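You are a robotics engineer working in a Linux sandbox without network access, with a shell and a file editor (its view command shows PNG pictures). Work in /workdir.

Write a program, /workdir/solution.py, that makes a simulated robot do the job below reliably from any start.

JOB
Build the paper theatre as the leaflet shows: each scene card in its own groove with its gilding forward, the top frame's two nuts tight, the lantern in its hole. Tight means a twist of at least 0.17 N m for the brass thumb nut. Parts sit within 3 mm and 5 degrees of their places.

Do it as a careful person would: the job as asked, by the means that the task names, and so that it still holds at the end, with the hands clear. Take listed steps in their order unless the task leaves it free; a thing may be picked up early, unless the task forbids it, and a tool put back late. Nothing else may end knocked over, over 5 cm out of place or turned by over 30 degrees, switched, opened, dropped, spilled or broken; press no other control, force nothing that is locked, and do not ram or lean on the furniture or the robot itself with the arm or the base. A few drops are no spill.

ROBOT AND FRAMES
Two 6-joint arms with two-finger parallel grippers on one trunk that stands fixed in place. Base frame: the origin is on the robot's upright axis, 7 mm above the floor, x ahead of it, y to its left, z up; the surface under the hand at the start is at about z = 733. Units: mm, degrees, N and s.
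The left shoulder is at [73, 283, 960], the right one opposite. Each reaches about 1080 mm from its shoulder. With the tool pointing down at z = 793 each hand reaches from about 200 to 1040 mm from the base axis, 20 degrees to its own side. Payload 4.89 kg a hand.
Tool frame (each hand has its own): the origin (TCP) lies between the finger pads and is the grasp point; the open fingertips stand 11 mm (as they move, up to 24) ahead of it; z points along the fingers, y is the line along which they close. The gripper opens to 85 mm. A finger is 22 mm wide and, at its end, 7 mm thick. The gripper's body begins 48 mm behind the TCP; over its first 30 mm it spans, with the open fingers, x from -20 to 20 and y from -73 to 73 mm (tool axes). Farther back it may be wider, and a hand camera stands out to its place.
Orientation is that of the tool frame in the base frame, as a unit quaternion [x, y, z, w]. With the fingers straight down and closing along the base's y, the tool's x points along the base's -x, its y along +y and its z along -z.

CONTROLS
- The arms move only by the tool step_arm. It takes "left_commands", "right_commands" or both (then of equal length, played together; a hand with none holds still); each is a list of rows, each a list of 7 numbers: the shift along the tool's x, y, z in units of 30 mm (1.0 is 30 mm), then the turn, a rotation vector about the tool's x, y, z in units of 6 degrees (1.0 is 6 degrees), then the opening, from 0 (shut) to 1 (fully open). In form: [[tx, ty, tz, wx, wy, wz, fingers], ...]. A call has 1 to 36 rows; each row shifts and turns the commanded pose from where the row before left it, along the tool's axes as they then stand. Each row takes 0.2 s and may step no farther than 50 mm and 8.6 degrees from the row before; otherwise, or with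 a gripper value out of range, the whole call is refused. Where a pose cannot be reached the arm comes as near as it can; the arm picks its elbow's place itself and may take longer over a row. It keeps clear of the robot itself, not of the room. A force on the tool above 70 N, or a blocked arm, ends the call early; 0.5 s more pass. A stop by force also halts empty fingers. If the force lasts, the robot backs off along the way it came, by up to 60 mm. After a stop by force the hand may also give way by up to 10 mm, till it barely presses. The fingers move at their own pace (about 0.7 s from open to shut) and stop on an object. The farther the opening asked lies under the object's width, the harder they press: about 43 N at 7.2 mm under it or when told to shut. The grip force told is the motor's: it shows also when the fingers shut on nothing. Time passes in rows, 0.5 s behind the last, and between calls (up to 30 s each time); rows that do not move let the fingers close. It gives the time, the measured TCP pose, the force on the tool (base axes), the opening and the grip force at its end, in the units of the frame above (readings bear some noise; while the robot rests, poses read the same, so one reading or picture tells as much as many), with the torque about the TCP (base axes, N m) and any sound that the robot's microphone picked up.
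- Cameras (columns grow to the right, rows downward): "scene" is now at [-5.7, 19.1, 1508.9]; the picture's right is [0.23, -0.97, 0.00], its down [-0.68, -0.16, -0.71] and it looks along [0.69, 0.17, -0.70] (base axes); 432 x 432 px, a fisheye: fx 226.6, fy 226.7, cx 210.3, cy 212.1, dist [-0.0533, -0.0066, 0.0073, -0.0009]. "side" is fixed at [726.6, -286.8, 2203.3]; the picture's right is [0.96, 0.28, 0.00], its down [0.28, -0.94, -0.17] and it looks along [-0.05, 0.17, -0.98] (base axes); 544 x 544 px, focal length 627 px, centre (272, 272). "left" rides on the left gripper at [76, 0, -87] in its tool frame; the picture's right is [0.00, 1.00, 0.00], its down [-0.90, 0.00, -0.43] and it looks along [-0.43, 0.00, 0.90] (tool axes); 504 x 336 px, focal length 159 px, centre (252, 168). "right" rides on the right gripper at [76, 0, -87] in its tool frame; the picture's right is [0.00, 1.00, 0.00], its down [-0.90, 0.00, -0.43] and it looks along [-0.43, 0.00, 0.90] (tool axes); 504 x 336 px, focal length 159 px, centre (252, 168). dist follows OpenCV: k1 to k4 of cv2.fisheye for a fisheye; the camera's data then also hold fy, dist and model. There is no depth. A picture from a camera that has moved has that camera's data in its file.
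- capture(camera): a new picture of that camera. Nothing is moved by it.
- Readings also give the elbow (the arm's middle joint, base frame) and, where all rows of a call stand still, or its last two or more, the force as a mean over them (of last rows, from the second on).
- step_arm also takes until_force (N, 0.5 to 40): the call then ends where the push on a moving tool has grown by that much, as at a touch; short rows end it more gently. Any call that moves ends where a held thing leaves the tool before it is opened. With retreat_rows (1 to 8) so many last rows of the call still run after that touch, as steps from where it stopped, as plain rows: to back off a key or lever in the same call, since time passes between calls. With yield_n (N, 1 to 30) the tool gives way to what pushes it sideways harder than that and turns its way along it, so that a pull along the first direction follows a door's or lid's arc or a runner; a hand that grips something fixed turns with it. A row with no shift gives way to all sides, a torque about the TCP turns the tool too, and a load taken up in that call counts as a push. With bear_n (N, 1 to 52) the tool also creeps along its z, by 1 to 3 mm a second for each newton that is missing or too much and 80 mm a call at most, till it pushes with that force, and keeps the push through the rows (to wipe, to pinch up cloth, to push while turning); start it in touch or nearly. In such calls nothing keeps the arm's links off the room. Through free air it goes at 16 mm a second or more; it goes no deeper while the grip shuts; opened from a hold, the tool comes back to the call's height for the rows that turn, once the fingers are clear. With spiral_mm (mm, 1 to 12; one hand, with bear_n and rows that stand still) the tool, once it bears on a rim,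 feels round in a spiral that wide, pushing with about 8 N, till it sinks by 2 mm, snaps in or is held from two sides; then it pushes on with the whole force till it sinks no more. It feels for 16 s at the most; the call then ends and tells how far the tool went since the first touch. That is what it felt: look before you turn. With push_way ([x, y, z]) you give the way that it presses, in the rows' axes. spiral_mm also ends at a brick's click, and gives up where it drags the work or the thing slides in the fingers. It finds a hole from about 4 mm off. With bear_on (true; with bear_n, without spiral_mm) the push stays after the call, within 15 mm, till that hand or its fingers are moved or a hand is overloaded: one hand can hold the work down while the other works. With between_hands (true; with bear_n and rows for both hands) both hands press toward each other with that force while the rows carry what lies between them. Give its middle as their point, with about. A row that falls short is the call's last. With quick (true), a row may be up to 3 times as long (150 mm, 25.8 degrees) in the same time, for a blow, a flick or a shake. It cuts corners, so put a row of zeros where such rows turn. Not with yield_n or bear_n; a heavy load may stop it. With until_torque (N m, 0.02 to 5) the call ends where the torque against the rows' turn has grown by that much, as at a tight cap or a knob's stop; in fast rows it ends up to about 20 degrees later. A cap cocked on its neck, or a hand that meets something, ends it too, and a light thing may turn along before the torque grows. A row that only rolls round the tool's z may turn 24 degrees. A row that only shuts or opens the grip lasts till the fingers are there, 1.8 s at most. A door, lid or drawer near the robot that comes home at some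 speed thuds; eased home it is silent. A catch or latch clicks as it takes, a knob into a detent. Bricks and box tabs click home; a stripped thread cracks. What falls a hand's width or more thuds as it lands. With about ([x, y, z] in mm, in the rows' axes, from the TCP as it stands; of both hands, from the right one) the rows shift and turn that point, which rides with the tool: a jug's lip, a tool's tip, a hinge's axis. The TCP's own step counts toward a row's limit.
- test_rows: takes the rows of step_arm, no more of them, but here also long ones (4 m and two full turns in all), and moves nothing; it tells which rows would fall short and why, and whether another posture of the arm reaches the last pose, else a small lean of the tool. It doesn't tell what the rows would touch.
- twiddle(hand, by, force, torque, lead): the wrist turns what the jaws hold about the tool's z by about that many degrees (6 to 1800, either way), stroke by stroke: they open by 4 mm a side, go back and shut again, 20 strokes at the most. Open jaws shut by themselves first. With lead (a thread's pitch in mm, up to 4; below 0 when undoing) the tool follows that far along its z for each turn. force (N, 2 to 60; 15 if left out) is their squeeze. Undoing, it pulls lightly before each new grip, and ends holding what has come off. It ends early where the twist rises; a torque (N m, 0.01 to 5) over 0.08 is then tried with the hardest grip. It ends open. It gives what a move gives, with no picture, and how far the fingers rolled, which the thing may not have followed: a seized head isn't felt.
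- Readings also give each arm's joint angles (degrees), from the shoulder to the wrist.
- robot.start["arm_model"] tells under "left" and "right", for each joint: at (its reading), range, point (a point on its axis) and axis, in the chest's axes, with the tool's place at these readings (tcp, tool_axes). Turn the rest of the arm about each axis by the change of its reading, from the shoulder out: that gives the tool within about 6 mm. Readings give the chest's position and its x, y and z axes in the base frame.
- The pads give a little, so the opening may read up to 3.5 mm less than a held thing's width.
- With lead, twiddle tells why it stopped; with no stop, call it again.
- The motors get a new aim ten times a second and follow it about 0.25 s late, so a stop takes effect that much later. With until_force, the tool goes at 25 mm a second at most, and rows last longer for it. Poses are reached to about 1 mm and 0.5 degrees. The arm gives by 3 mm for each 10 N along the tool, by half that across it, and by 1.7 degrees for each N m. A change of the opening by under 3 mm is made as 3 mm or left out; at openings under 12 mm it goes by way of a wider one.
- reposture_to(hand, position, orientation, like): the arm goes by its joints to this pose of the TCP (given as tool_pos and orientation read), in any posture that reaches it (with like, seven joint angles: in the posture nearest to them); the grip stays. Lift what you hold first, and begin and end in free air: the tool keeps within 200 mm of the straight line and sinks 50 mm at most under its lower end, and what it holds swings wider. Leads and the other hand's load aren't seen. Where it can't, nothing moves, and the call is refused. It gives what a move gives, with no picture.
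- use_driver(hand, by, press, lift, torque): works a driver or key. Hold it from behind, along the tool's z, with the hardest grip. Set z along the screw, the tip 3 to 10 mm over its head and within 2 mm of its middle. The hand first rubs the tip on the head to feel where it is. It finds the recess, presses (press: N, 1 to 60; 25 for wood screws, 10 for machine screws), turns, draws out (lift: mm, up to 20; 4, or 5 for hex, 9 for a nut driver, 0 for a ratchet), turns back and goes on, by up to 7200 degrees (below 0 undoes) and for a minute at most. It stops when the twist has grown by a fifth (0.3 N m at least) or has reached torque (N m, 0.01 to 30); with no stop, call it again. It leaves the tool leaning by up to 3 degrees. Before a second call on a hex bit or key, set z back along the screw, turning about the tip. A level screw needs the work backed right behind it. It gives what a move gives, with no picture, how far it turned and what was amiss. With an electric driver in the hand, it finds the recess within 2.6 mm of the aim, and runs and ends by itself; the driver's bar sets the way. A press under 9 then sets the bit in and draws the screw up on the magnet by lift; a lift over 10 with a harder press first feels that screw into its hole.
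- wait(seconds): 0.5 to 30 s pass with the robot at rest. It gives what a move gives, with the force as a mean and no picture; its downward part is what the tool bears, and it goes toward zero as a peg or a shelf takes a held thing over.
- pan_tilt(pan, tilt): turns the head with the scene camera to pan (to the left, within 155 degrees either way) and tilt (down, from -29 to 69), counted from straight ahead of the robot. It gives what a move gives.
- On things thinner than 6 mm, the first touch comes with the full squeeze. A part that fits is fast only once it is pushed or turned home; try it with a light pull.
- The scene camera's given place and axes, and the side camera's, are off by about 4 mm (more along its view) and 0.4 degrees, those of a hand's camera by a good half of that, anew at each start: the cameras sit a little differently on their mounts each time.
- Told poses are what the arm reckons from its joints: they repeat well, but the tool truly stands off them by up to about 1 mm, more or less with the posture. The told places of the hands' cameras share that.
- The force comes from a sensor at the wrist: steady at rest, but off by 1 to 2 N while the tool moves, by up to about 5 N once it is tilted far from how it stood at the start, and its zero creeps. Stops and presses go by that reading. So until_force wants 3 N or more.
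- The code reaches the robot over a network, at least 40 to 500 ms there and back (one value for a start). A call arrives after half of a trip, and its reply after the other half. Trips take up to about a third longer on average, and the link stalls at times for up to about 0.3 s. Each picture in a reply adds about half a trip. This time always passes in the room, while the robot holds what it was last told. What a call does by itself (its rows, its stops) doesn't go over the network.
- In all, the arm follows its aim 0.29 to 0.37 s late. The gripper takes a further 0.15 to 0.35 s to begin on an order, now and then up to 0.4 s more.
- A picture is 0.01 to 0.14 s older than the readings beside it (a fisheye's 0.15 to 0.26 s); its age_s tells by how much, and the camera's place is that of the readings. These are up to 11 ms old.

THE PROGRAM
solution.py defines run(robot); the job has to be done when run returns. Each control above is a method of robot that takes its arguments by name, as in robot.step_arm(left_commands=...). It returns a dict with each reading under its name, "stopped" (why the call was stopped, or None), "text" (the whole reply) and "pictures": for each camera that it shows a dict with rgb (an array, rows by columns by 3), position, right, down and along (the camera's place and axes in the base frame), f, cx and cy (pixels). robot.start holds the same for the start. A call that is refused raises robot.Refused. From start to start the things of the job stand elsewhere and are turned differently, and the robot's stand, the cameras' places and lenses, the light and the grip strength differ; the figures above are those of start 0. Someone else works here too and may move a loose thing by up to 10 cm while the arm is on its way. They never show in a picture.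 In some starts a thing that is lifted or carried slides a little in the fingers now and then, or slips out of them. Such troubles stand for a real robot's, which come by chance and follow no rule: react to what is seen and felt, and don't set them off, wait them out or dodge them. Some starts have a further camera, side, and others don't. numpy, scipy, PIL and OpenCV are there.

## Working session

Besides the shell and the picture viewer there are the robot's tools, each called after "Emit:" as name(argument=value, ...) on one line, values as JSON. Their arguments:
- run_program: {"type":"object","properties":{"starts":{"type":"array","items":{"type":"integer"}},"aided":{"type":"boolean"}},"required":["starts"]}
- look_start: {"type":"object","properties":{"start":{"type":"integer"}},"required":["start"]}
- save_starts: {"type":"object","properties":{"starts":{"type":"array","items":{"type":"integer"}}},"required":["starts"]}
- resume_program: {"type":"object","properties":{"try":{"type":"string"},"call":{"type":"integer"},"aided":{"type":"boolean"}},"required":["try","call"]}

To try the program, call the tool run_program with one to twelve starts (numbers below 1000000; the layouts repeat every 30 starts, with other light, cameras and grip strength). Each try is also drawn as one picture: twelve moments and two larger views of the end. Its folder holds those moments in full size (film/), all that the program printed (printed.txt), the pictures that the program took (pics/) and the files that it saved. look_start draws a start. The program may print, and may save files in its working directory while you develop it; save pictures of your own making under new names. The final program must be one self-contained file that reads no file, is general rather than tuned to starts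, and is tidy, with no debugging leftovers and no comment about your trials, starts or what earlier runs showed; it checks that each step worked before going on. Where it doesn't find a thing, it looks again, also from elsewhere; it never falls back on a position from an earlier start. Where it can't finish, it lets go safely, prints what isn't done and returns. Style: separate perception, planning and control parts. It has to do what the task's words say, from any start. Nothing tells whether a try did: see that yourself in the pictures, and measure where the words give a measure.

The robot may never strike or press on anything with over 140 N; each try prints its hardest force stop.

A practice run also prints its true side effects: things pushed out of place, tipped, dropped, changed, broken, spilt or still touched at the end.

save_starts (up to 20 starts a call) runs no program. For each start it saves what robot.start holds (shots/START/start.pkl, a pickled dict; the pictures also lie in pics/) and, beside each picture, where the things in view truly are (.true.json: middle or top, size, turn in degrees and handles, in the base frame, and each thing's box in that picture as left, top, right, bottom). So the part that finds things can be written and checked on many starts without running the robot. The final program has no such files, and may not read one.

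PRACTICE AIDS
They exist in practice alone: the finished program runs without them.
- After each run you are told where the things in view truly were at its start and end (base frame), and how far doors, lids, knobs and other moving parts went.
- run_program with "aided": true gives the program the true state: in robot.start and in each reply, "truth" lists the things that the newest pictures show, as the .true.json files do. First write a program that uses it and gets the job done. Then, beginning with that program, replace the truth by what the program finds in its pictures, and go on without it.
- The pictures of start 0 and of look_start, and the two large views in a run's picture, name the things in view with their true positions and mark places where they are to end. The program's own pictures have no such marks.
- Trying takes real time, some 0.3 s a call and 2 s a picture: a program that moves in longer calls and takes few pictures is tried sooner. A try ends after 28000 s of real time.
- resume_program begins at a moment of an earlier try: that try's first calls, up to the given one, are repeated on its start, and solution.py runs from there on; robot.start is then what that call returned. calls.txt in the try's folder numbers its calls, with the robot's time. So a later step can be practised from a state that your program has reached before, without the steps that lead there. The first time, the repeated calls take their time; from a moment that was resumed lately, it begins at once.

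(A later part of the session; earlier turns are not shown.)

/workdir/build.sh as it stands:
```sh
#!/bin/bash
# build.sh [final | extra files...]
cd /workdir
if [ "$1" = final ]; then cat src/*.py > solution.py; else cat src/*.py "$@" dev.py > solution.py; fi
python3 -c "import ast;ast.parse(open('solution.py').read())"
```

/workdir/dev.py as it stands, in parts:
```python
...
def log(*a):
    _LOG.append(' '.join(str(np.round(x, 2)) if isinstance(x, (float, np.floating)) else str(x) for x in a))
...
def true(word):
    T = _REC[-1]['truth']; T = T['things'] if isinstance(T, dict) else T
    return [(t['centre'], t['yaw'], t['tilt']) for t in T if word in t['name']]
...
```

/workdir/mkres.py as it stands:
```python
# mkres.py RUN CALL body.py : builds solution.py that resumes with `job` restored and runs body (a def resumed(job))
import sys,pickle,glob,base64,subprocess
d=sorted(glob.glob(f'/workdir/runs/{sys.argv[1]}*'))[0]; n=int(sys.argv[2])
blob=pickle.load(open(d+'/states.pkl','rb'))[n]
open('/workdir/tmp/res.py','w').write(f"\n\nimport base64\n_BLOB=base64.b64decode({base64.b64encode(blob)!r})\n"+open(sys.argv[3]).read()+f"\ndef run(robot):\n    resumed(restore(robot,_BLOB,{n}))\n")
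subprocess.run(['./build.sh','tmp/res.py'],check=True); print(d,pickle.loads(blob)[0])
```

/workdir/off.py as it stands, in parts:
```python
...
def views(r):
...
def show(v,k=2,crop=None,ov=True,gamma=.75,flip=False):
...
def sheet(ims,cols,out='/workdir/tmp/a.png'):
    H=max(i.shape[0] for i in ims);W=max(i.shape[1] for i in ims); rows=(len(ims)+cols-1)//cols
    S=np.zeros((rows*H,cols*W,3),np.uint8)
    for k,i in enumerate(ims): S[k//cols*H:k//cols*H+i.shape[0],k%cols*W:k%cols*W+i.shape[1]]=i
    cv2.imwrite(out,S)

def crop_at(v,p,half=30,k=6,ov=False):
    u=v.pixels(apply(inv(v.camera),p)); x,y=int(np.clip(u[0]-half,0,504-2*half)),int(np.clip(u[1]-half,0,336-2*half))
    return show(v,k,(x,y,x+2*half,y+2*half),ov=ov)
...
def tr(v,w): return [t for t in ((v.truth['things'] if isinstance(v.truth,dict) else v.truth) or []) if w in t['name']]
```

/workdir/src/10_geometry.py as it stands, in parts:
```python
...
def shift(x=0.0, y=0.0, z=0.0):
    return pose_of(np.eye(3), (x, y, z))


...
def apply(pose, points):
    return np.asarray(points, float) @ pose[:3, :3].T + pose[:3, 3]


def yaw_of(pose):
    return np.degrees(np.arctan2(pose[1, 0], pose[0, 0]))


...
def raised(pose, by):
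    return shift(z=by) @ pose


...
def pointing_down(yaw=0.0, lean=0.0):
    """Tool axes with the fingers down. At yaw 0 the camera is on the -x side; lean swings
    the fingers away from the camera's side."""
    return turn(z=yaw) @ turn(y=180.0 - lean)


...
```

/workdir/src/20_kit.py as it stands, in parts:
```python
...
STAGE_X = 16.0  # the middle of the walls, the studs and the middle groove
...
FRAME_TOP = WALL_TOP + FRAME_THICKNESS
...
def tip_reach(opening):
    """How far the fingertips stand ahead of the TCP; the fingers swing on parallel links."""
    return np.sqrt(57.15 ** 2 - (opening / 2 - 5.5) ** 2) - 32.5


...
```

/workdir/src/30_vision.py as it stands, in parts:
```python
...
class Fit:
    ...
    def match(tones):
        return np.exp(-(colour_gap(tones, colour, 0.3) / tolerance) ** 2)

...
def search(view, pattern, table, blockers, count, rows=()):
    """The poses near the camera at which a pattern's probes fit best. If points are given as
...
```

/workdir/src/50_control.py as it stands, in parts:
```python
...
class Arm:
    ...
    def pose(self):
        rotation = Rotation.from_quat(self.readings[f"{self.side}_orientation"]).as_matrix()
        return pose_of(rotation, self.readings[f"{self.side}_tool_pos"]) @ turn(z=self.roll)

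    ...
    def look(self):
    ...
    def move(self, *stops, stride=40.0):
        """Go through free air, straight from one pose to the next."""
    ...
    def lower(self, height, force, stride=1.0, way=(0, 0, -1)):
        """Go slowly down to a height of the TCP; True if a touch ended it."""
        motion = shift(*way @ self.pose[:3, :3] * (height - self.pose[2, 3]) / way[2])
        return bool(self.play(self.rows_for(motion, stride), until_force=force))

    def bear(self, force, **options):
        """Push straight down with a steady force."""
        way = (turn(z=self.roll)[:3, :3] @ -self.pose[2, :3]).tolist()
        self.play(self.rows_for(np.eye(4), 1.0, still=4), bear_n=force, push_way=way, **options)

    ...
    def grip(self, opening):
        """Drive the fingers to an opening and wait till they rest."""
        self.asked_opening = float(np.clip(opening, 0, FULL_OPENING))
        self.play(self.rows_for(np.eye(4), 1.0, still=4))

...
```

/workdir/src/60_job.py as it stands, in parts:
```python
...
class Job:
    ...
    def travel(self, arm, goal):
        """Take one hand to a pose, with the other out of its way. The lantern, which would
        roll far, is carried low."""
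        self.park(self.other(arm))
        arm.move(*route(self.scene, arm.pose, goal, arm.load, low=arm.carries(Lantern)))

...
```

```bash
cd /workdir && cat > tmp/x.py <<'E'
from off import *
V=views('033_start33'); W=views('033_start41')
sheet([show(V[n],1.5,ov=False) for n in (293,307,311,349)]+[show(W[n],1.5,ov=False) for n in (299,341)],2)
E
./py tmp/x.py; awk '/^STATE.*fit_frame/{f=1} f' runs/033_start33/log.txt | cut -c1-200 | grep -v "   fit" | grep -v "n=4 " | sed -n '48,125p'
```

```text
INHAND Frame 321 [-2.59  1.85  0.06] TRUE frame off [ 0.38  0.34 -6.22] tilt 0 est [ 0.11 -0.08 -6.15]
LINEUP [616.34 -36.87 854.85]
#328 t=745.1 right step_arm n=16 {'until_force': 4} p=[617.2 -36.5 879.8] w=16.0 F=[ 0.3  0.5 -0.2] M=[-0.08  0.13  0.  ] G=40.8  
#329 t=746.4 right step_arm n=2 {'until_force': 6} p=[616.9 -36.7 874.3] w=16.0 F=[-2.6 -1.5  4.2] M=[-0.03 -0.18  0.  ] G=41.1  
#330 t=748.6 right step_arm n=16 {'until_force': 4} p=[616.9 -36.5 871.5] w=16.0 F=[-1.2 -0.1  0.6] M=[-0.27  0.04  0.08] G=41.1 stopped in row 7 (right hand): TOUCH 
#331 t=750.5 right step_arm n=5 {'bear_n': 5} p=[616.9 -36.4 870.6] w=16.0 F=[-0.5  0.3  3.9] M=[-0.37 -0.03  0.13] G=40.3  
#332 t=752.5 right step_arm n=5  p=[616.2 -37.1 911.1] w=16.0 F=[ 0.1  0.1 -1.2] M=[-0.02  0.1  -0.01] G=41.0  
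INHAND Frame 333 [ 1.7   1.86 -0.16] TRUE frame off [ -0.2    0.02 -12.18] tilt 4 est [ -0.17  -0.08 -11.4 ]
#334 t=755.0 right step_arm n=5  p=[616.9 -37.3 888.9] w=16.0 F=[0.7 0.6 0.8] M=[-0.11  0.16  0.02] G=40.6  
INHAND Frame 335 [ 1.45  1.99 -0.12] TRUE frame off [ -0.     0.1  -11.12] tilt 1 est [ -0.23  -0.13 -11.56]
LINEUP [617.04 -36.75 853.5 ]
#342 t=769.8 right step_arm n=15 {'until_force': 4} p=[616.7 -35.7 878.3] w=16.0 F=[-0.1  0.  -0.7] M=[0.   0.06 0.01] G=40.5  
#343 t=771.1 right step_arm n=2 {'until_force': 6} p=[616.5 -36.1 872.9] w=16.0 F=[-0.5 -1.2 -0.1] M=[-0.06  0.04 -0.09] G=40.8  
#344 t=774.4 right step_arm n=15 {'until_force': 4} p=[616.3 -35.8 863.7] w=16.0 F=[ 0.3 -1.5  0.8] M=[ 0.15  0.12 -0.12] G=40.5 stopped in row 13 (right hand): TOUCH 
#345 t=776.4 right step_arm n=5 {'bear_n': 5} p=[616.4 -35.9 863.4] w=16.0 F=[-0.4 -0.6  3.1] M=[-0.02 -0.06 -0.06] G=40.9  
#346 t=779.1 right step_arm n=5  p=[616.6 -35.8 861.3] w=27.0 F=[ 0.1 -0.4  0.4] M=[0.05 0.06 0.  ] G=0.1  
#347 t=781.1 right step_arm n=5  p=[616.6 -35.6 891.3] w=27.0 F=[-0.7  0.1 -0.9] M=[-0.01 -0.08 -0.02] G=0.0  
#348 t=785.2 right step_arm n=16  p=[704.4 -37.6 909.7] w=27.0 F=[0.  0.4 0.2] M=[-0.06  0.05  0.  ] G=0.0  
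SEATED frame [ 0.11 -0.81  9.55 -0.19  0.22 -0.18]
SEATED frame [ 0.1  -0.75 10.06 -0.13  0.1  -0.17]
SEATED frame [ 0.2  -0.85  9.84 -0.24  0.19 -0.01]
#354 t=792.0 right step_arm n=5  p=[643.7 -36.6 909.9] w=27.0 F=[0.3 0.3 0.7] M=[-0.05  0.08  0.01] G=0.1  
#355 t=795.7 right step_arm n=14  p=[617.2 -35.9 909. ] w=27.0 F=[ 0.5 -0.1  0.8] M=[ 0.01  0.09 -0.01] G=0.0  
TAKE
AIM frame  [  78.2  -174.43  -53.62] 0 0 grooved wall
#356 t=797.1 right step_arm n=2  p=[615.9 -36.4 877.7] w=27.0 F=[ 1.  -0.3  0.2] M=[0.03 0.16 0.01] G=0.0  
#360 t=804.6 right step_arm n=7 {'until_force': 5} p=[615.9 -36.1 863.5] w=27.0 F=[ 0.2 -0.1  0.1] M=[-0.01  0.05  0.02] G=0.0  
#361 t=807.3 right step_arm n=5  p=[615.9 -36.3 863.5] w=16.0 F=[ 0.  -0.9  1.2] M=[ 0.02  0.02 -0.07] G=41.1  
#362 t=809.8 right step_arm n=8  p=[615.5 -36.2 903.1] w=17.9 F=[-0.3 -0.4 -0.9] M=[ 0.06  0.02 -0.04] G=41.0  
#363 t=812.0 right step_arm n=6  p=[616.4 -36.2 921.9] w=17.9 F=[ 0.1  0.4 -0.6] M=[-0.05  0.09  0.  ] G=40.6  
INHAND Frame 364 None TRUE frame off [-0.09  2.9  12.23] tilt 20 est 
#365 t=814.4 right step_arm n=5  p=[617.1 -36.1 898.4] w=17.5 F=[ 0.6 -0.8  0.7] M=[ 0.14 -0.03 -0.06] G=40.9  
INHAND Frame 366 None TRUE frame off [-0.54  2.72  9.91] tilt 18 est 
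LINEUP [616.87 -35.72 863.26]
#373 t=829.2 right step_arm n=15 {'until_force': 4} p=[616.7 -36.  878.9] w=16.0 F=[ 0.5 -0.5  1.6] M=[-0.05  0.05 -0.02] G=40.9  
#374 t=830.5 right step_arm n=2 {'until_force': 6} p=[617.  -35.9 871.5] w=16.0 F=[-0.2  0.7  0.4] M=[-0.15  0.18 -0.07] G=40.6  
#375 t=833.4 right step_arm n=14 {'until_force': 4} p=[616.8 -36.  865.2] w=16.0 F=[-0.2  0.5  0.5] M=[-0.06  0.02 -0.03] G=40.6 stopped in row 11 (right hand): TOUCH 
#376 t=835.3 right step_arm n=5 {'bear_n': 5} p=[616.7 -36.1 864.1] w=16.0 F=[-1.1  0.   4.5] M=[-0.08 -0.12 -0.06] G=40.7  
#377 t=838.1 right step_arm n=5  p=[616.7 -36.1 864.1] w=27.0 F=[0.1 0.4 1.2] M=[-0.07  0.04 -0.01] G=0.0  
#378 t=840.0 right step_arm n=5  p=[616.7 -35.3 892.9] w=27.0 F=[-0.1  0.5  0.1] M=[-0.08  0.    0.  ] G=0.1  
#379 t=844.1 right step_arm n=16  p=[705.3 -36.4 908.6] w=27.0 F=[-0.7  0.4  0. ] M=[-0.07 -0.09  0.  ] G=0.1  
SEATED frame [-0.54 -0.66 10.34 -0.1  -0.6  -0.1 ]
SEATED frame [-0.5  -0.89 10.24 -0.12 -0.69  0.05]
SEATED frame [-0.45 -0.6  10.44 -0.19 -0.25 -0.03]
#385 t=850.9 right step_arm n=5  p=[644.2 -36.7 910. ] w=27.0 F=[0.7 0.4 0. ] M=[-0.05  0.12  0.02] G=0.1  
#386 t=854.6 right step_arm n=14  p=[616.5 -35.9 908.7] w=27.0 F=[0.  0.6 0.2] M=[-0.09  0.03 -0.02] G=0.0  
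TAKE
AIM frame  [  78.2  -174.43  -53.62] 0 0 grooved wall
#387 t=855.9 right step_arm n=2  p=[616.5 -35.8 879.3] w=27.0 F=[0.2 0.6 0.6] M=[-0.1   0.05  0.  ] G=0.1  
#391 t=863.5 right step_arm n=7 {'until_force': 5} p=[617.6 -35.8 864.6] w=27.0 F=[-0.4  0.5  0.8] M=[-0.08 -0.04  0.01] G=0.2  
#392 t=866.1 right step_arm n=5  p=[617.  -35.8 864.4] w=16.0 F=[-3.   0.2  0.6] M=[ 0.03  0.03 -0.01] G=40.7  
#393 t=868.6 right step_arm n=8  p=[616.8 -36.  904.3] w=16.0 F=[-0.1  0.4 -0.2] M=[-0.07  0.07 -0.03] G=40.2  
INHAND Frame 395 [-0.9   0.22  0.04] TRUE frame off [-0.71 -0.72 -9.2 ] tilt 1 est [-0.76 -0.09 -9.  ]
#396 t=872.8 right step_arm n=5  p=[616.7 -36.  889. ] w=16.0 F=[-0.3  0.8 -0.2] M=[-0.13  0.02  0.  ] G=40.5  
INHAND Frame 397 [-0.88  0.23 -0.01] TRUE frame off [-1.18 -0.56 -9.7 ] tilt 0 est [-0.82 -0.05 -9.03]
LINEUP [616.73 -36.36 854.01]
#404 t=887.6 right step_arm n=15 {'until_force': 4} p=[617.2 -35.3 878.2] w=16.0 F=[-0.2  0.5 -0.6] M=[-0.08  0.05  0.01] G=41.1  
#405 t=889.3 right step_arm n=2 {'until_force': 6} p=[616.8 -35.5 873.3] w=16.0 F=[-1.2  1.6 -0.4] M=[-0.23  0.03  0.03] G=40.7  
#406 t=890.7 right step_arm n=15 {'until_force': 4} p=[616.8 -35.5 872.9] w=15.6 F=[-0.5  0.3 -0.7] M=[-0.03  0.08 -0.03] G=40.7 stopped in row 3 (right hand): TOUCH 
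#407 t=892.6 right step_arm n=5 {'bear_n': 5} p=[617.  -35.6 865. ] w=15.6 F=[ 0.   0.  -0.2] M=[ 0.01  0.06 -0.01] G=40.9  
#408 t=894.1 right step_arm n=7 {'until_force': 4} p=[616.8 -35.5 864.4] w=15.6 F=[-0.7 -0.7 -0.7] M=[ 0.11  0.02 -0.02] G=41.2 stopped in row 4 (right hand): TOUCH 
#409 t=896.0 right step_arm n=5 {'bear_n': 5} p=[616.7 -35.3 862.4] w=15.6 F=[-2.5 -1.5  4.6] M=[ 0.16 -0.25 -0.05] G=40.3  
#411 t=899.7 right step_arm n=5 {'bear_n': 5} p=[616.8 -35.6 861.6] w=15.6 F=[-1.3  0.1  3.4] M=[-0.04 -0.17 -0.01] G=40.6  
#412 t=902.2 right step_arm n=5  p=[616.9 -35.1 859.5] w=27.0 F=[0.2 0.4 0.6] M=[-0.07  0.05  0.  ] G=0.0  
#413 t=904.1 right step_arm n=5  p=[617.1 -35.3 890. ] w=27.0 F=[-0.2  0.8 -0.4] M=[-0.13 -0.01 -0.01] G=0.2  
#414 t=908.3 right step_arm n=16  p=[704.2 -37.9 909.7] w=27.0 F=[-0.4  0.2  0. ] M=[-0.04 -0.02 -0.01] G=0.0  
SEATED frame [-0.26 -0.48  9.77 -0.25 -1.65 -0.12]
SEATED frame [-0.61 -0.88 10.42 -0.22 -1.33  0.14]
SEATED frame [-0.76 -0.62 11.2  -0.16 -0.4  -0.07]
#420 t=915.1 right step_arm n=5  p=[644.2 -36.4 910. ] w=27.0 F=[1.2 0.4 1. ] M=[-0.06  0.21  0.  ] G=0.0  
#421 t=918.8 right step_arm n=14  p=[615.9 -35.8 906.4] w=27.0 F=[ 0.5 -0.2  0.1] M=[0.02 0.11 0.  ] G=0.0  
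TAKE
AIM frame  [  78.2  -174.43  -53.62] 0 0 grooved wall
#422 t=920.1 right step_arm n=2  p=[617.1 -35.9 876.7] w=27.0 F=[-0.1  0.4  0.3] M=[-0.07  0.02  0.01] G=0.1  
#423 t=922.5 right step_arm n=7 {'until_force': 5} p=[617.5 -35.6 861.6] w=27.0 F=[-0.2  0.4  1.7] M=[-0.05  0.01  0.01] G=0.0  
#424 t=925.0 right step_arm n=5  p=[616.6 -35.7 861. ] w=16.0 F=[-2.5  0.1  1.7] M=[-0.02  0.11  0.03] G=40.7  
#425 t=927.5 right step_arm n=8  p=[617.6 -35.9 901. ] w=16.0 F=[ 0.5  0.  -1.8] M=[ 0.01  0.15 -0.01] G=40.5  
TROUBLE ('the part does not sit in its place',) ['g:1867', 'fit_frame:1724', 'fit:1700', 'put_in:1690']
```

View /workdir/tmp/a.png

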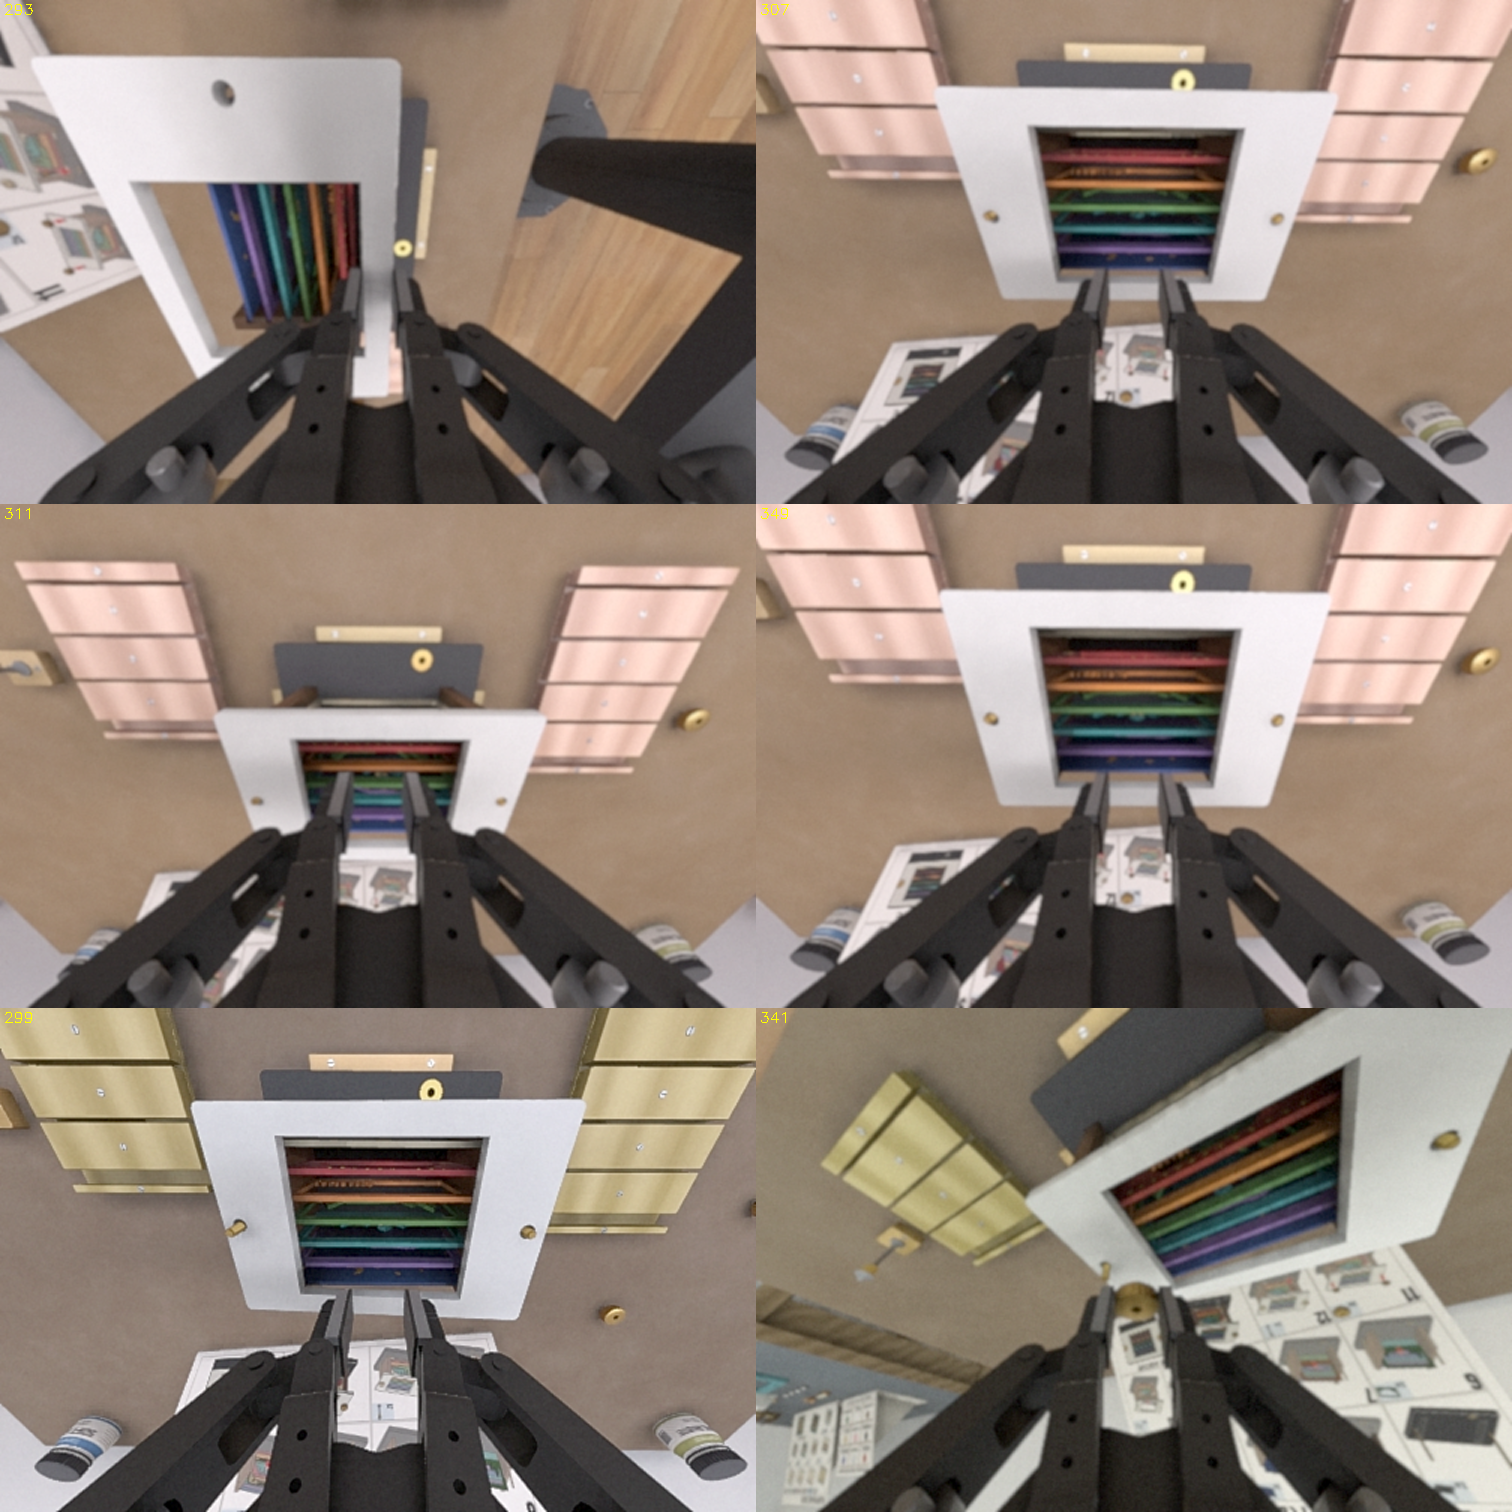

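```bash
cd /workdir && cat > exp/fw.py <<'E'
def resumed(job):
    scene = job.scene; arm = job.arms[0]; arm.asked_opening = 27
    scene.loose = [t for t in scene.loose if t.kind != 'frame']
    arm.grip(0)
    for rep in range(2):
        for side in (1, -1):
            top = apply(scene.plinth, (STAGE_X, side * 68, FRAME_TOP + tip_reach(0)))
            touch = shift(*top) @ pointing_down(yaw_of(scene.plinth))
            job.travel(arm, raised(touch, 20))
            arm.lower(top[2] - 3.5, 3)
            h = arm.pose[2, 3] - top[2]; log('HEIGHT', side, h)
            if h > 2:
                arm.bear(8, spiral_mm=4); log('HEIGHT after', side, arm.pose[2, 3] - top[2])
            arm.move(raised(touch, 30), stride=15)
            arm.look(); log('TRUE', true('frame'), true('wall'))
E
python3 mkres.py 033_start33 265 exp/fw.py
```

```text
/workdir/runs/033_start33 ('fit_frame',)
```

Emit:
resume_program(try="033_start33", call=305, aided=true)

```text
start 33: the program ran to its end; ended at 748 s after 18 calls; force stops 0; side effects: none; picture: runs/034_start33/film.png
truly, at the start (base frame, mm): grooved wall middle [701.0, 197.0, 786.0], turned 179.0 degrees; grooved wall middle [650.0, -272.0, 786.0], turned 179.0 degrees; sky scene card middle [600.0, -271.0, 781.0], turned -91.0 degrees; hill scene card middle [613.0, 199.0, 781.0], turned -91.0 degrees; town scene card middle [533.0, 201.0, 781.0], turned -91.0 degrees; forest scene card middle [562.0, -270.0, 781.0], turned -91.0 degrees; fence scene card middle [652.0, 198.0, 781.0], turned -91.0 degrees; curtain scene card middle [523.0, -269.0, 781.0], turned -91.0 degrees; arch scene card middle [572.0, 200.0, 781.0], turned -91.0 degrees; top frame middle [751.0, -280.0, 737.0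], turned -85.0 degrees; toy street lantern middle [589.0, -391.0, 771.0], turned -91.0 degrees; brass thumb nut middle [655.0, 314.0, 740.0], turned -162.0 degrees; brass thumb nut middle [529.0, 346.0, 740.0], turned -61.0 degrees; theatre plinth middle [657.0, -37.0, 797.0], turned -91.0 degrees
truly, at the end (base frame, mm): grooved wall middle [676.0, 31.0, 791.0], turned -91.0 degrees; grooved wall middle [673.0, -107.0, 791.0], turned 89.0 degrees; sky scene card middle [722.0, -39.0, 794.0], turned -91.0 degrees; hill scene card middle [706.0, -38.0, 794.0], turned -91.0 degrees; town scene card middle [690.0, -38.0, 794.0], turned -91.0 degrees; forest scene card middle [674.0, -37.0, 794.0], turned -91.0 degrees; fence scene card middle [658.0, -37.0, 794.0], turned -91.0 degrees; curtain scene card middle [642.0, -37.0, 794.0], turned -91.0 degrees; arch scene card middle [626.0, -36.0, 794.0], turned -91.0 degrees; top frame middle [674.0, -38.0, 843.0], turned 89.0 degrees; toy street lantern middle [589.0, -391.0, 771.0], turned -91.0 degrees; brass thumb nut middle [655.0, 314.0, 740.0], turned -162.0 degrees; brass thumb nut middle [529.0, 346.0, 740.0], turned -61.0 degrees; theatre plinth middle [658.0, -37.0, 797.0], turned -91.0 degrees; leaflet middle [978.0, -176.0, 865.0], turned -86.0 degrees
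```

```bash
cd /workdir && cut -c1-330 runs/034*/log.txt
```

```text
#266 t=704.7 right step_arm n=5  p=[617.4 -36.4 896.1] w=0.0 F=[-0.5 -0.1 -0.1] M=[ 0.   -0.04 -0.02] G=29.9  
#267 t=708.8 right step_arm n=16  p=[674.9  31.1 890.7] w=0.0 F=[0.5 0.2 0.6] M=[-0.05  0.09  0.01] G=29.6  
#268 t=712.3 right step_arm n=24 {'until_force': 3} p=[674.9  31.3 880.4] w=0.0 F=[0.  0.3 1.1] M=[-0.05  0.01  0.  ] G=29.8 stopped in row 13 (right hand): TOUCH 
HEIGHT 1 9.24
#269 t=716.6 right step_arm n=5 {'bear_n': 8, 'spiral_mm': 4} p=[673.8  30.3 871.3] w=0.0 F=[0.  0.2 1.2] M=[-0.04  0.02  0.01] G=30.5 stopped in row 5 (right hand): it sank and bears again, or is held from two sides the right tool went since the first touch: [-1.0, -0.9, -9.0]
HEIGHT after 1 0.14
#270 t=718.1 right step_arm n=3  p=[675.6  31.2 901.3] w=0.0 F=[0.4 0.4 0.1] M=[-0.06  0.06 -0.02] G=29.8  
TRUE [([674.0, -38.0, 843.0], 89.0, 0)] [([676.0, 31.0, 791.0], -91.0, 0), ([673.0, -107.0, 791.0], 89.0, 0)]
#272 t=721.0 right step_arm n=8  p=[ 672.3 -104.7  890.3] w=0.0 F=[-0.3  0.9  0.9] M=[-0.15 -0.05  0.01] G=29.9  
#273 t=726.2 right step_arm n=23 {'until_force': 3} p=[ 672.3 -104.3  871.4] w=0.0 F=[0.3 0.3 2.1] M=[-0.07  0.04  0.01] G=30.1 stopped in row 22 (right hand): TOUCH 
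HEIGHT -1 0.24
#274 t=727.7 right step_arm n=3  p=[ 672.6 -105.1  901.5] w=0.0 F=[ 0.1  0.4 -0.1] M=[-0.07  0.06 -0.01] G=29.9  
TRUE [([674.0, -38.0, 843.0], 89.0, 0)] [([676.0, 31.0, 791.0], -91.0, 0), ([673.0, -107.0, 791.0], 89.0, 0)]
#276 t=730.6 right step_arm n=8  p=[675.2  31.4 890. ] w=0.0 F=[-0.2  0.3  0.9] M=[-0.07  0.    0.  ] G=29.8  
#277 t=735.8 right step_arm n=23 {'until_force': 3} p=[675.2  31.2 871.3] w=0.0 F=[ 0.4 -0.8  1.5] M=[0.08 0.08 0.  ] G=30.2 stopped in row 22 (right hand): TOUCH 
HEIGHT 1 0.14
#278 t=737.3 right step_arm n=3  p=[675.1  31.2 901.5] w=0.0 F=[0.  0.3 0.3] M=[-0.06  0.03 -0.02] G=30.4  
TRUE [([674.0, -38.0, 843.0], 89.0, 0)] [([676.0, 31.0, 791.0], -91.0, 0), ([673.0, -107.0, 791.0], 89.0, 0)]
#280 t=740.2 right step_arm n=8  p=[ 672.9 -105.3  891.2] w=0.0 F=[0.5 0.  1. ] M=[-0.01  0.1   0.01] G=30.0  
#281 t=745.5 right step_arm n=24 {'until_force': 3} p=[ 672.1 -105.1  871.4] w=0.0 F=[ 0.1 -0.2  1.8] M=[0.01 0.05 0.  ] G=29.7 stopped in row 23 (right hand): TOUCH 
HEIGHT -1 0.24
#282 t=747.0 right step_arm n=3  p=[ 673.7 -105.2  901.3] w=0.0 F=[ 0.3 -0.1 -0.2] M=[ 0.    0.07 -0.01] G=29.6  
TRUE [([674.0, -38.0, 843.0], 89.0, 0)] [([676.0, 31.0, 791.0], -91.0, 0), ([673.0, -107.0, 791.0], 89.0, 0)]
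cpu 0.12
```

```bash
cd /workdir && cat > tmp/x.py <<'E'
import glob,re,numpy as np
for d in sorted(glob.glob('runs/02[0-8]*')+glob.glob('runs/033*')):
    try: L=open(d+'/log.txt').read().split('\n')
    except: continue
    out=[];last=None
    for i,l in enumerate(L):
        if l.startswith('STATE'): last=None
        m=re.match(r'INHAND (\w+) (\d+) (None|\[.*?\]) TRUE (\w+) off \[(.*?)\] tilt (\S+)',l)
        if m:
            o=np.array(m[5].split(),float)
            if np.abs(o).max()>3.2 and (last is None or np.abs(o-last).max()>2): out.append(f'{m[1]}#{m[2]} {np.round(o).astype(int).tolist()} t{m[6]}'+('!' if m[3]=='None' else '')); last=o
        if 'left the tool' in l:
            out.append('OUT:'+re.sub(r"[(),']|fit_|card ",'',[x for x in L[:i] if x.startswith('STATE')][-1].split(' ',2)[2])+' row'+re.search(r'row (\d+)',l)[1]+('L' if 'n=5 ' in L[i-1] and ' w=' in L[i-1] else ''))
    if out: print(d[5:],'; '.join(out))
E
python3 tmp/x.py
```

```text
020_start10 OUT:wall 1 row6
020_start9 Card#262 [1, 0, 4] t2
021_start11 OUT:card forest row17L; OUT:card forest row7L; Card#217 [4, 0, 6] t10
021_start12 Card#140 [0, 0, -4] t0; OUT:card fence row7L
021_start15 Wall#34 [3, -1, 3] t4; Card#97 [2, 1, 4] t3; OUT:card fence row5L
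021_start16 Card#138 [0, 1, -6] t0
021_start17 OUT:card sky row10L; Card#98 [13, 0, -1] t0
027_start11 OUT:card forest row13L; OUT:card forest row7L; Card#295 [2, 0, 5] t4
027_start17 Card#116 [1, 0, 5] t3
027_start19 OUT:frame row8L; OUT:nut -1 row6
027_start20 Card#214 [2, 0, 4] t3; Frame#297 [0, -1, 8] t4; OUT:lantern row15
028_start21 Wall#46 [0, 1, 3] t1; OUT:wall -1 row7L; Card#198 [2, 0, 6] t4; Card#228 [2, 0, 4] t3; Frame#305 [0, 1, 4] t2
028_start22 OUT:card sky row6L
028_start23 Card#184 [-34, 0, -2] t0!
028_start24 Card#131 [10, 0, 4] t16; Card#158 [0, 0, -5] t0; OUT:card forest row5L; Card#226 [3, 0, 4] t4
028_start27 Frame#293 [0, 0, -3] t2
028_start29 OUT:card hill row10L; Card#213 [2, 0, 5] t3; OUT:frame row12; OUT:lantern row8
028_start31 OUT:frame row9
028_start32 OUT:card fence row10L
033_start33 Frame#277 [0, 0, 4] t3; Frame#319 [0, 0, -7] t4; Frame#333 [0, 0, -12] t4; Frame#364 [0, 3, 12] t20!; Frame#366 [-1, 3, 10] t18!; Frame#395 [-1, -1, -9] t1; Frame#427 [-1, 0, -12] t3
033_start35 Frame#320 [0, 0, -4] t1; OUT:nut 1 row7
033_start37 Card#178 [2, 0, 3] t3; Card#226 [2, 0, 4] t3; Card#255 [2, 0, 3] t3
033_start39 OUT:wall 1 row7L; OUT:wall 1 row9L; OUT:card sky row7L
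033_start41 Card#85 [1, 0, 4] t3; Frame#283 [0, 0, 4] t2
033_start42 Wall#58 [7, 1, 16] t1!
033_start43 OUT:wall -1 row4
033_start44 Card#99 [4, 0, 9] t6
```

```bash
cd /workdir && cat sub.py && cat tmp/p1.py tmp/f1.py && cat > tmp/x.py <<'E'
import glob,re,numpy as np,collections
S=collections.defaultdict(list)
for d in sorted(glob.glob('runs/02[78]*')+glob.glob('runs/033*')):
    L=open(d+'/log.txt').read().split('\n')
    for a,b in zip(L,L[1:]):
        m=re.match(r'   fit (\w+) .*sup=(\S+) n=(\d+)',a)
        if m and b.startswith(('TAKE','GONE')): S[m[1],b[:4]].append((float(m[2]),int(m[3]),d[5:]))
for k in sorted(S): print(k,len(S[k]),sorted(S[k])[:8])
E
python3 tmp/x.py
```

```text
def sub(p,*pairs):
    p='/workdir/'+p; s=open(p).read()
    for a,b in pairs:
        assert s.count(a)==1,(p,a,s.count(a))
        s=s.replace(a,b)
    open(p,'w').write(s)
def between(p,a,b,new):
    p='/workdir/'+p; s=open(p).read(); i=s.index(a); j=s.index(b,i) if b else len(s)
    open(p,'w').write(s[:i]+new+s[j:])
from off import *
import types,time
def arms_of(r):
    st=states(r); st=st[min(st)]
    return [types.SimpleNamespace(kinematics=Kinematics(st[7],s),side=s,sign=1 if s=='left' else -1) for s in('right','left')]
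def state_for(r,word): return [k for k,s in states(r).items() if word in str(s[0])]
for d in sorted(glob.glob('runs/02[78]_*'))[::3]:
    r=os.path.basename(d); arms=arms_of(r); out=[]; t0=time.time()
    for name in('fence','curtain','hill'):
        ks=state_for(r,name)
        if not ks: continue
        for pitch in(90,-90,27,-27) if name!='hill' else (27,-27):
            sc=scene_at(r,ks[0]); c=sc.known(name)[0]
            c.pose=raised(c.pose,-86+16.5)@turn(y=pitch)@shift(z=86); c.fallen=(1,); seat=shift(STAGE_X+GROOVE_PITCH*(3-list(CARDS).index(name)),0,86)
            p=plan_transfer(arms,sc,c,seating_grips(c),lambda g:[seat])
            if p: out.append(f'{name[0]}{pitch}:d{p.grip.depth:.0f}'); continue
            p=plan_hand_over(arms,sc,c,lambda g:[seat]); out.append(f'{name[0]}{pitch}:'+('NO' if not p else p[0].arm.side[0]))
    ks=state_for(r,'lantern')
    for (x,y) in ((-140,-100),(-60,-400)) if ks else ():
        s=''
        for yaw in range(-180,180,45):
            sc=scene_at(r,ks[0]); c=sc.known('lantern')[0]; c.pose=sc.table@shift(x,y)@postures([7.5],[yaw],[90],-33)[0]; c.fallen=(1,)
            p=plan_hand_over(arms,sc,c,facing_robot([shift(*LANTERN_HOLE,60)])); s+='X' if not p else p[0].arm.side[0]
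        out.append(s)
    print(r,sc.plinth[:2,3].round(),*out,f'{time.time()-t0:.0f}s')
import off
from off import *
import time,sys
ims=[]; _c=climb; SC=[]
def c2(*a):
    r=_c(*a); SC.append(r); return r
off.climb=c2
CASES=(('028_start32',(187,189),'fence',0),('027_start20',(452,454),'lantern',0),('027_start20',(457,459),'lantern',0),('026_start10',(520,522,524),'lantern','021_start10'),('028_start31',(274,276),'frame',0),('020_start10',(90,92),'wall',0))
if len(sys.argv)>1: CASES=[(a.split(':')[0],eval(a.split(':')[1]),a.split(':')[2],0) for a in sys.argv[1:]]
for r,ns,kind,src in CASES:
    V=views(r); vs=[V[n] for n in ns]; sc=scene_at(src or r,ns[0])
    if src:
        for v in vs: v.grey=states(src)[423][2]
    B=sc.boxes(but=sc.known(kind)); sh=SHAPES[kind]; SC.clear()
    t=time.time(); F=spot_fallen(vs,fallen_pattern(kind),sc.table,B); t=time.time()-t
    def err(pose):
        c=apply(pose,(0,0,sh.boxes[0].pose[2,3])); T=min([t for v in vs for t in tr(v,kind)],key=lambda t:norm(t['centre']-c)); return c-T['centre'],round(np.degrees(np.arccos(pose[2,2]))),T['tilt']
    print(r,kind,f'{t:.1f}s',*[f'{s:.2f}@{norm(err(p)[0]):.1f}' for s,p in sorted(SC,key=lambda e:-e[0])], err(max(SC,key=lambda e:e[0])[1]) if SC else '')
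    for f in F[:2]: print('    ',f'merit {f.merit:.0f} sup {f.support:.2f}',*err(f.pose))
    if F: overlay(vs[-1],sh,F[0].pose,B); ims.append(crop_at(vs[-1],apply(F[0].pose,(0,0,sh.boxes[0].pose[2,3])),75,3,True))
if ims: sheet(ims,3)
('Card', 'GONE') 9 [(0.35, 25, '028_start32'), (0.36, 26, '028_start32'), (0.39, 19, '028_start32'), (0.47, 34, '028_start32'), (0.48, 30, '028_start32'), (0.5, 31, '028_start32'), (0.54, 63, '028_start32'), (0.55, 64, '033_start41')]
('Card', 'TAKE') 195 [(0.7, 81, '033_start38'), (0.71, 51, '028_start23'), (0.74, 50, '028_start29'), (0.78, 91, '027_start14'), (0.79, 90, '028_start26'), (0.8, 93, '028_start30'), (0.81, 57, '033_start39'), (0.81, 94, '033_start44')]
('Frame', 'GONE') 6 [(0.4, 70, '028_start31'), (0.41, 71, '028_start31'), (0.45, 79, '028_start31'), (0.47, 82, '028_start31'), (0.49, 86, '028_start31'), (0.51, 90, '028_start31')]
('Frame', 'TAKE') 30 [(0.8, 136, '028_start29'), (0.8, 140, '028_start22'), (0.8, 140, '028_start29'), (0.8, 140, '033_start38'), (0.81, 142, '033_start44'), (0.81, 143, '027_start20'), (0.81, 143, '033_start35'), (0.82, 142, '028_start30')]
('Lantern', 'TAKE') 23 [(0.88, 42, '027_start11'), (0.88, 42, '028_start26'), (0.92, 44, '027_start18'), (0.92, 44, '033_start40'), (0.94, 45, '028_start24'), (0.94, 45, '028_start29'), (0.94, 45, '033_start38'), (0.94, 46, '028_start25')]
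('Nut', 'GONE') 3 [(0.51, 25, '033_start41'), (0.57, 28, '033_start41'), (0.63, 31, '033_start41')]
('Nut', 'TAKE') 50 [(0.65, 32, '033_start35'), (0.67, 33, '033_start41'), (0.69, 34, '027_start19'), (0.82, 40, '028_start29'), (0.88, 43, '028_start27'), (0.9, 44, '033_start40'), (0.92, 45, '033_start36'), (0.94, 46, '028_start22')]
('Wall', 'GONE') 1 [(0.42, 61, '033_start43')]
('Wall', 'TAKE') 67 [(0.82, 98, '027_start14'), (0.83, 97, '028_start23'), (0.83, 100, '033_start43'), (0.83, 101, '033_start36'), (0.84, 96, '033_start33'), (0.85, 103, '027_start11'), (0.86, 106, '028_start32'), (0.86, 106, '033_start35')]
```

```bash
cd /workdir && cat > tmp/x.py <<'E'
from off import *
W=views('033_start41')
ims=[]
for n in (303,313,323):
    t=min(tr(W[n],'nut'),key=lambda t:norm(t['centre']-W[n].tool[:3,3]))
    ims+=[crop_at(W[n],t['centre'],22,8,o) for o in (False,True)]
sheet(ims,4)
E
./py tmp/x.py
```

```text
(no output)
```

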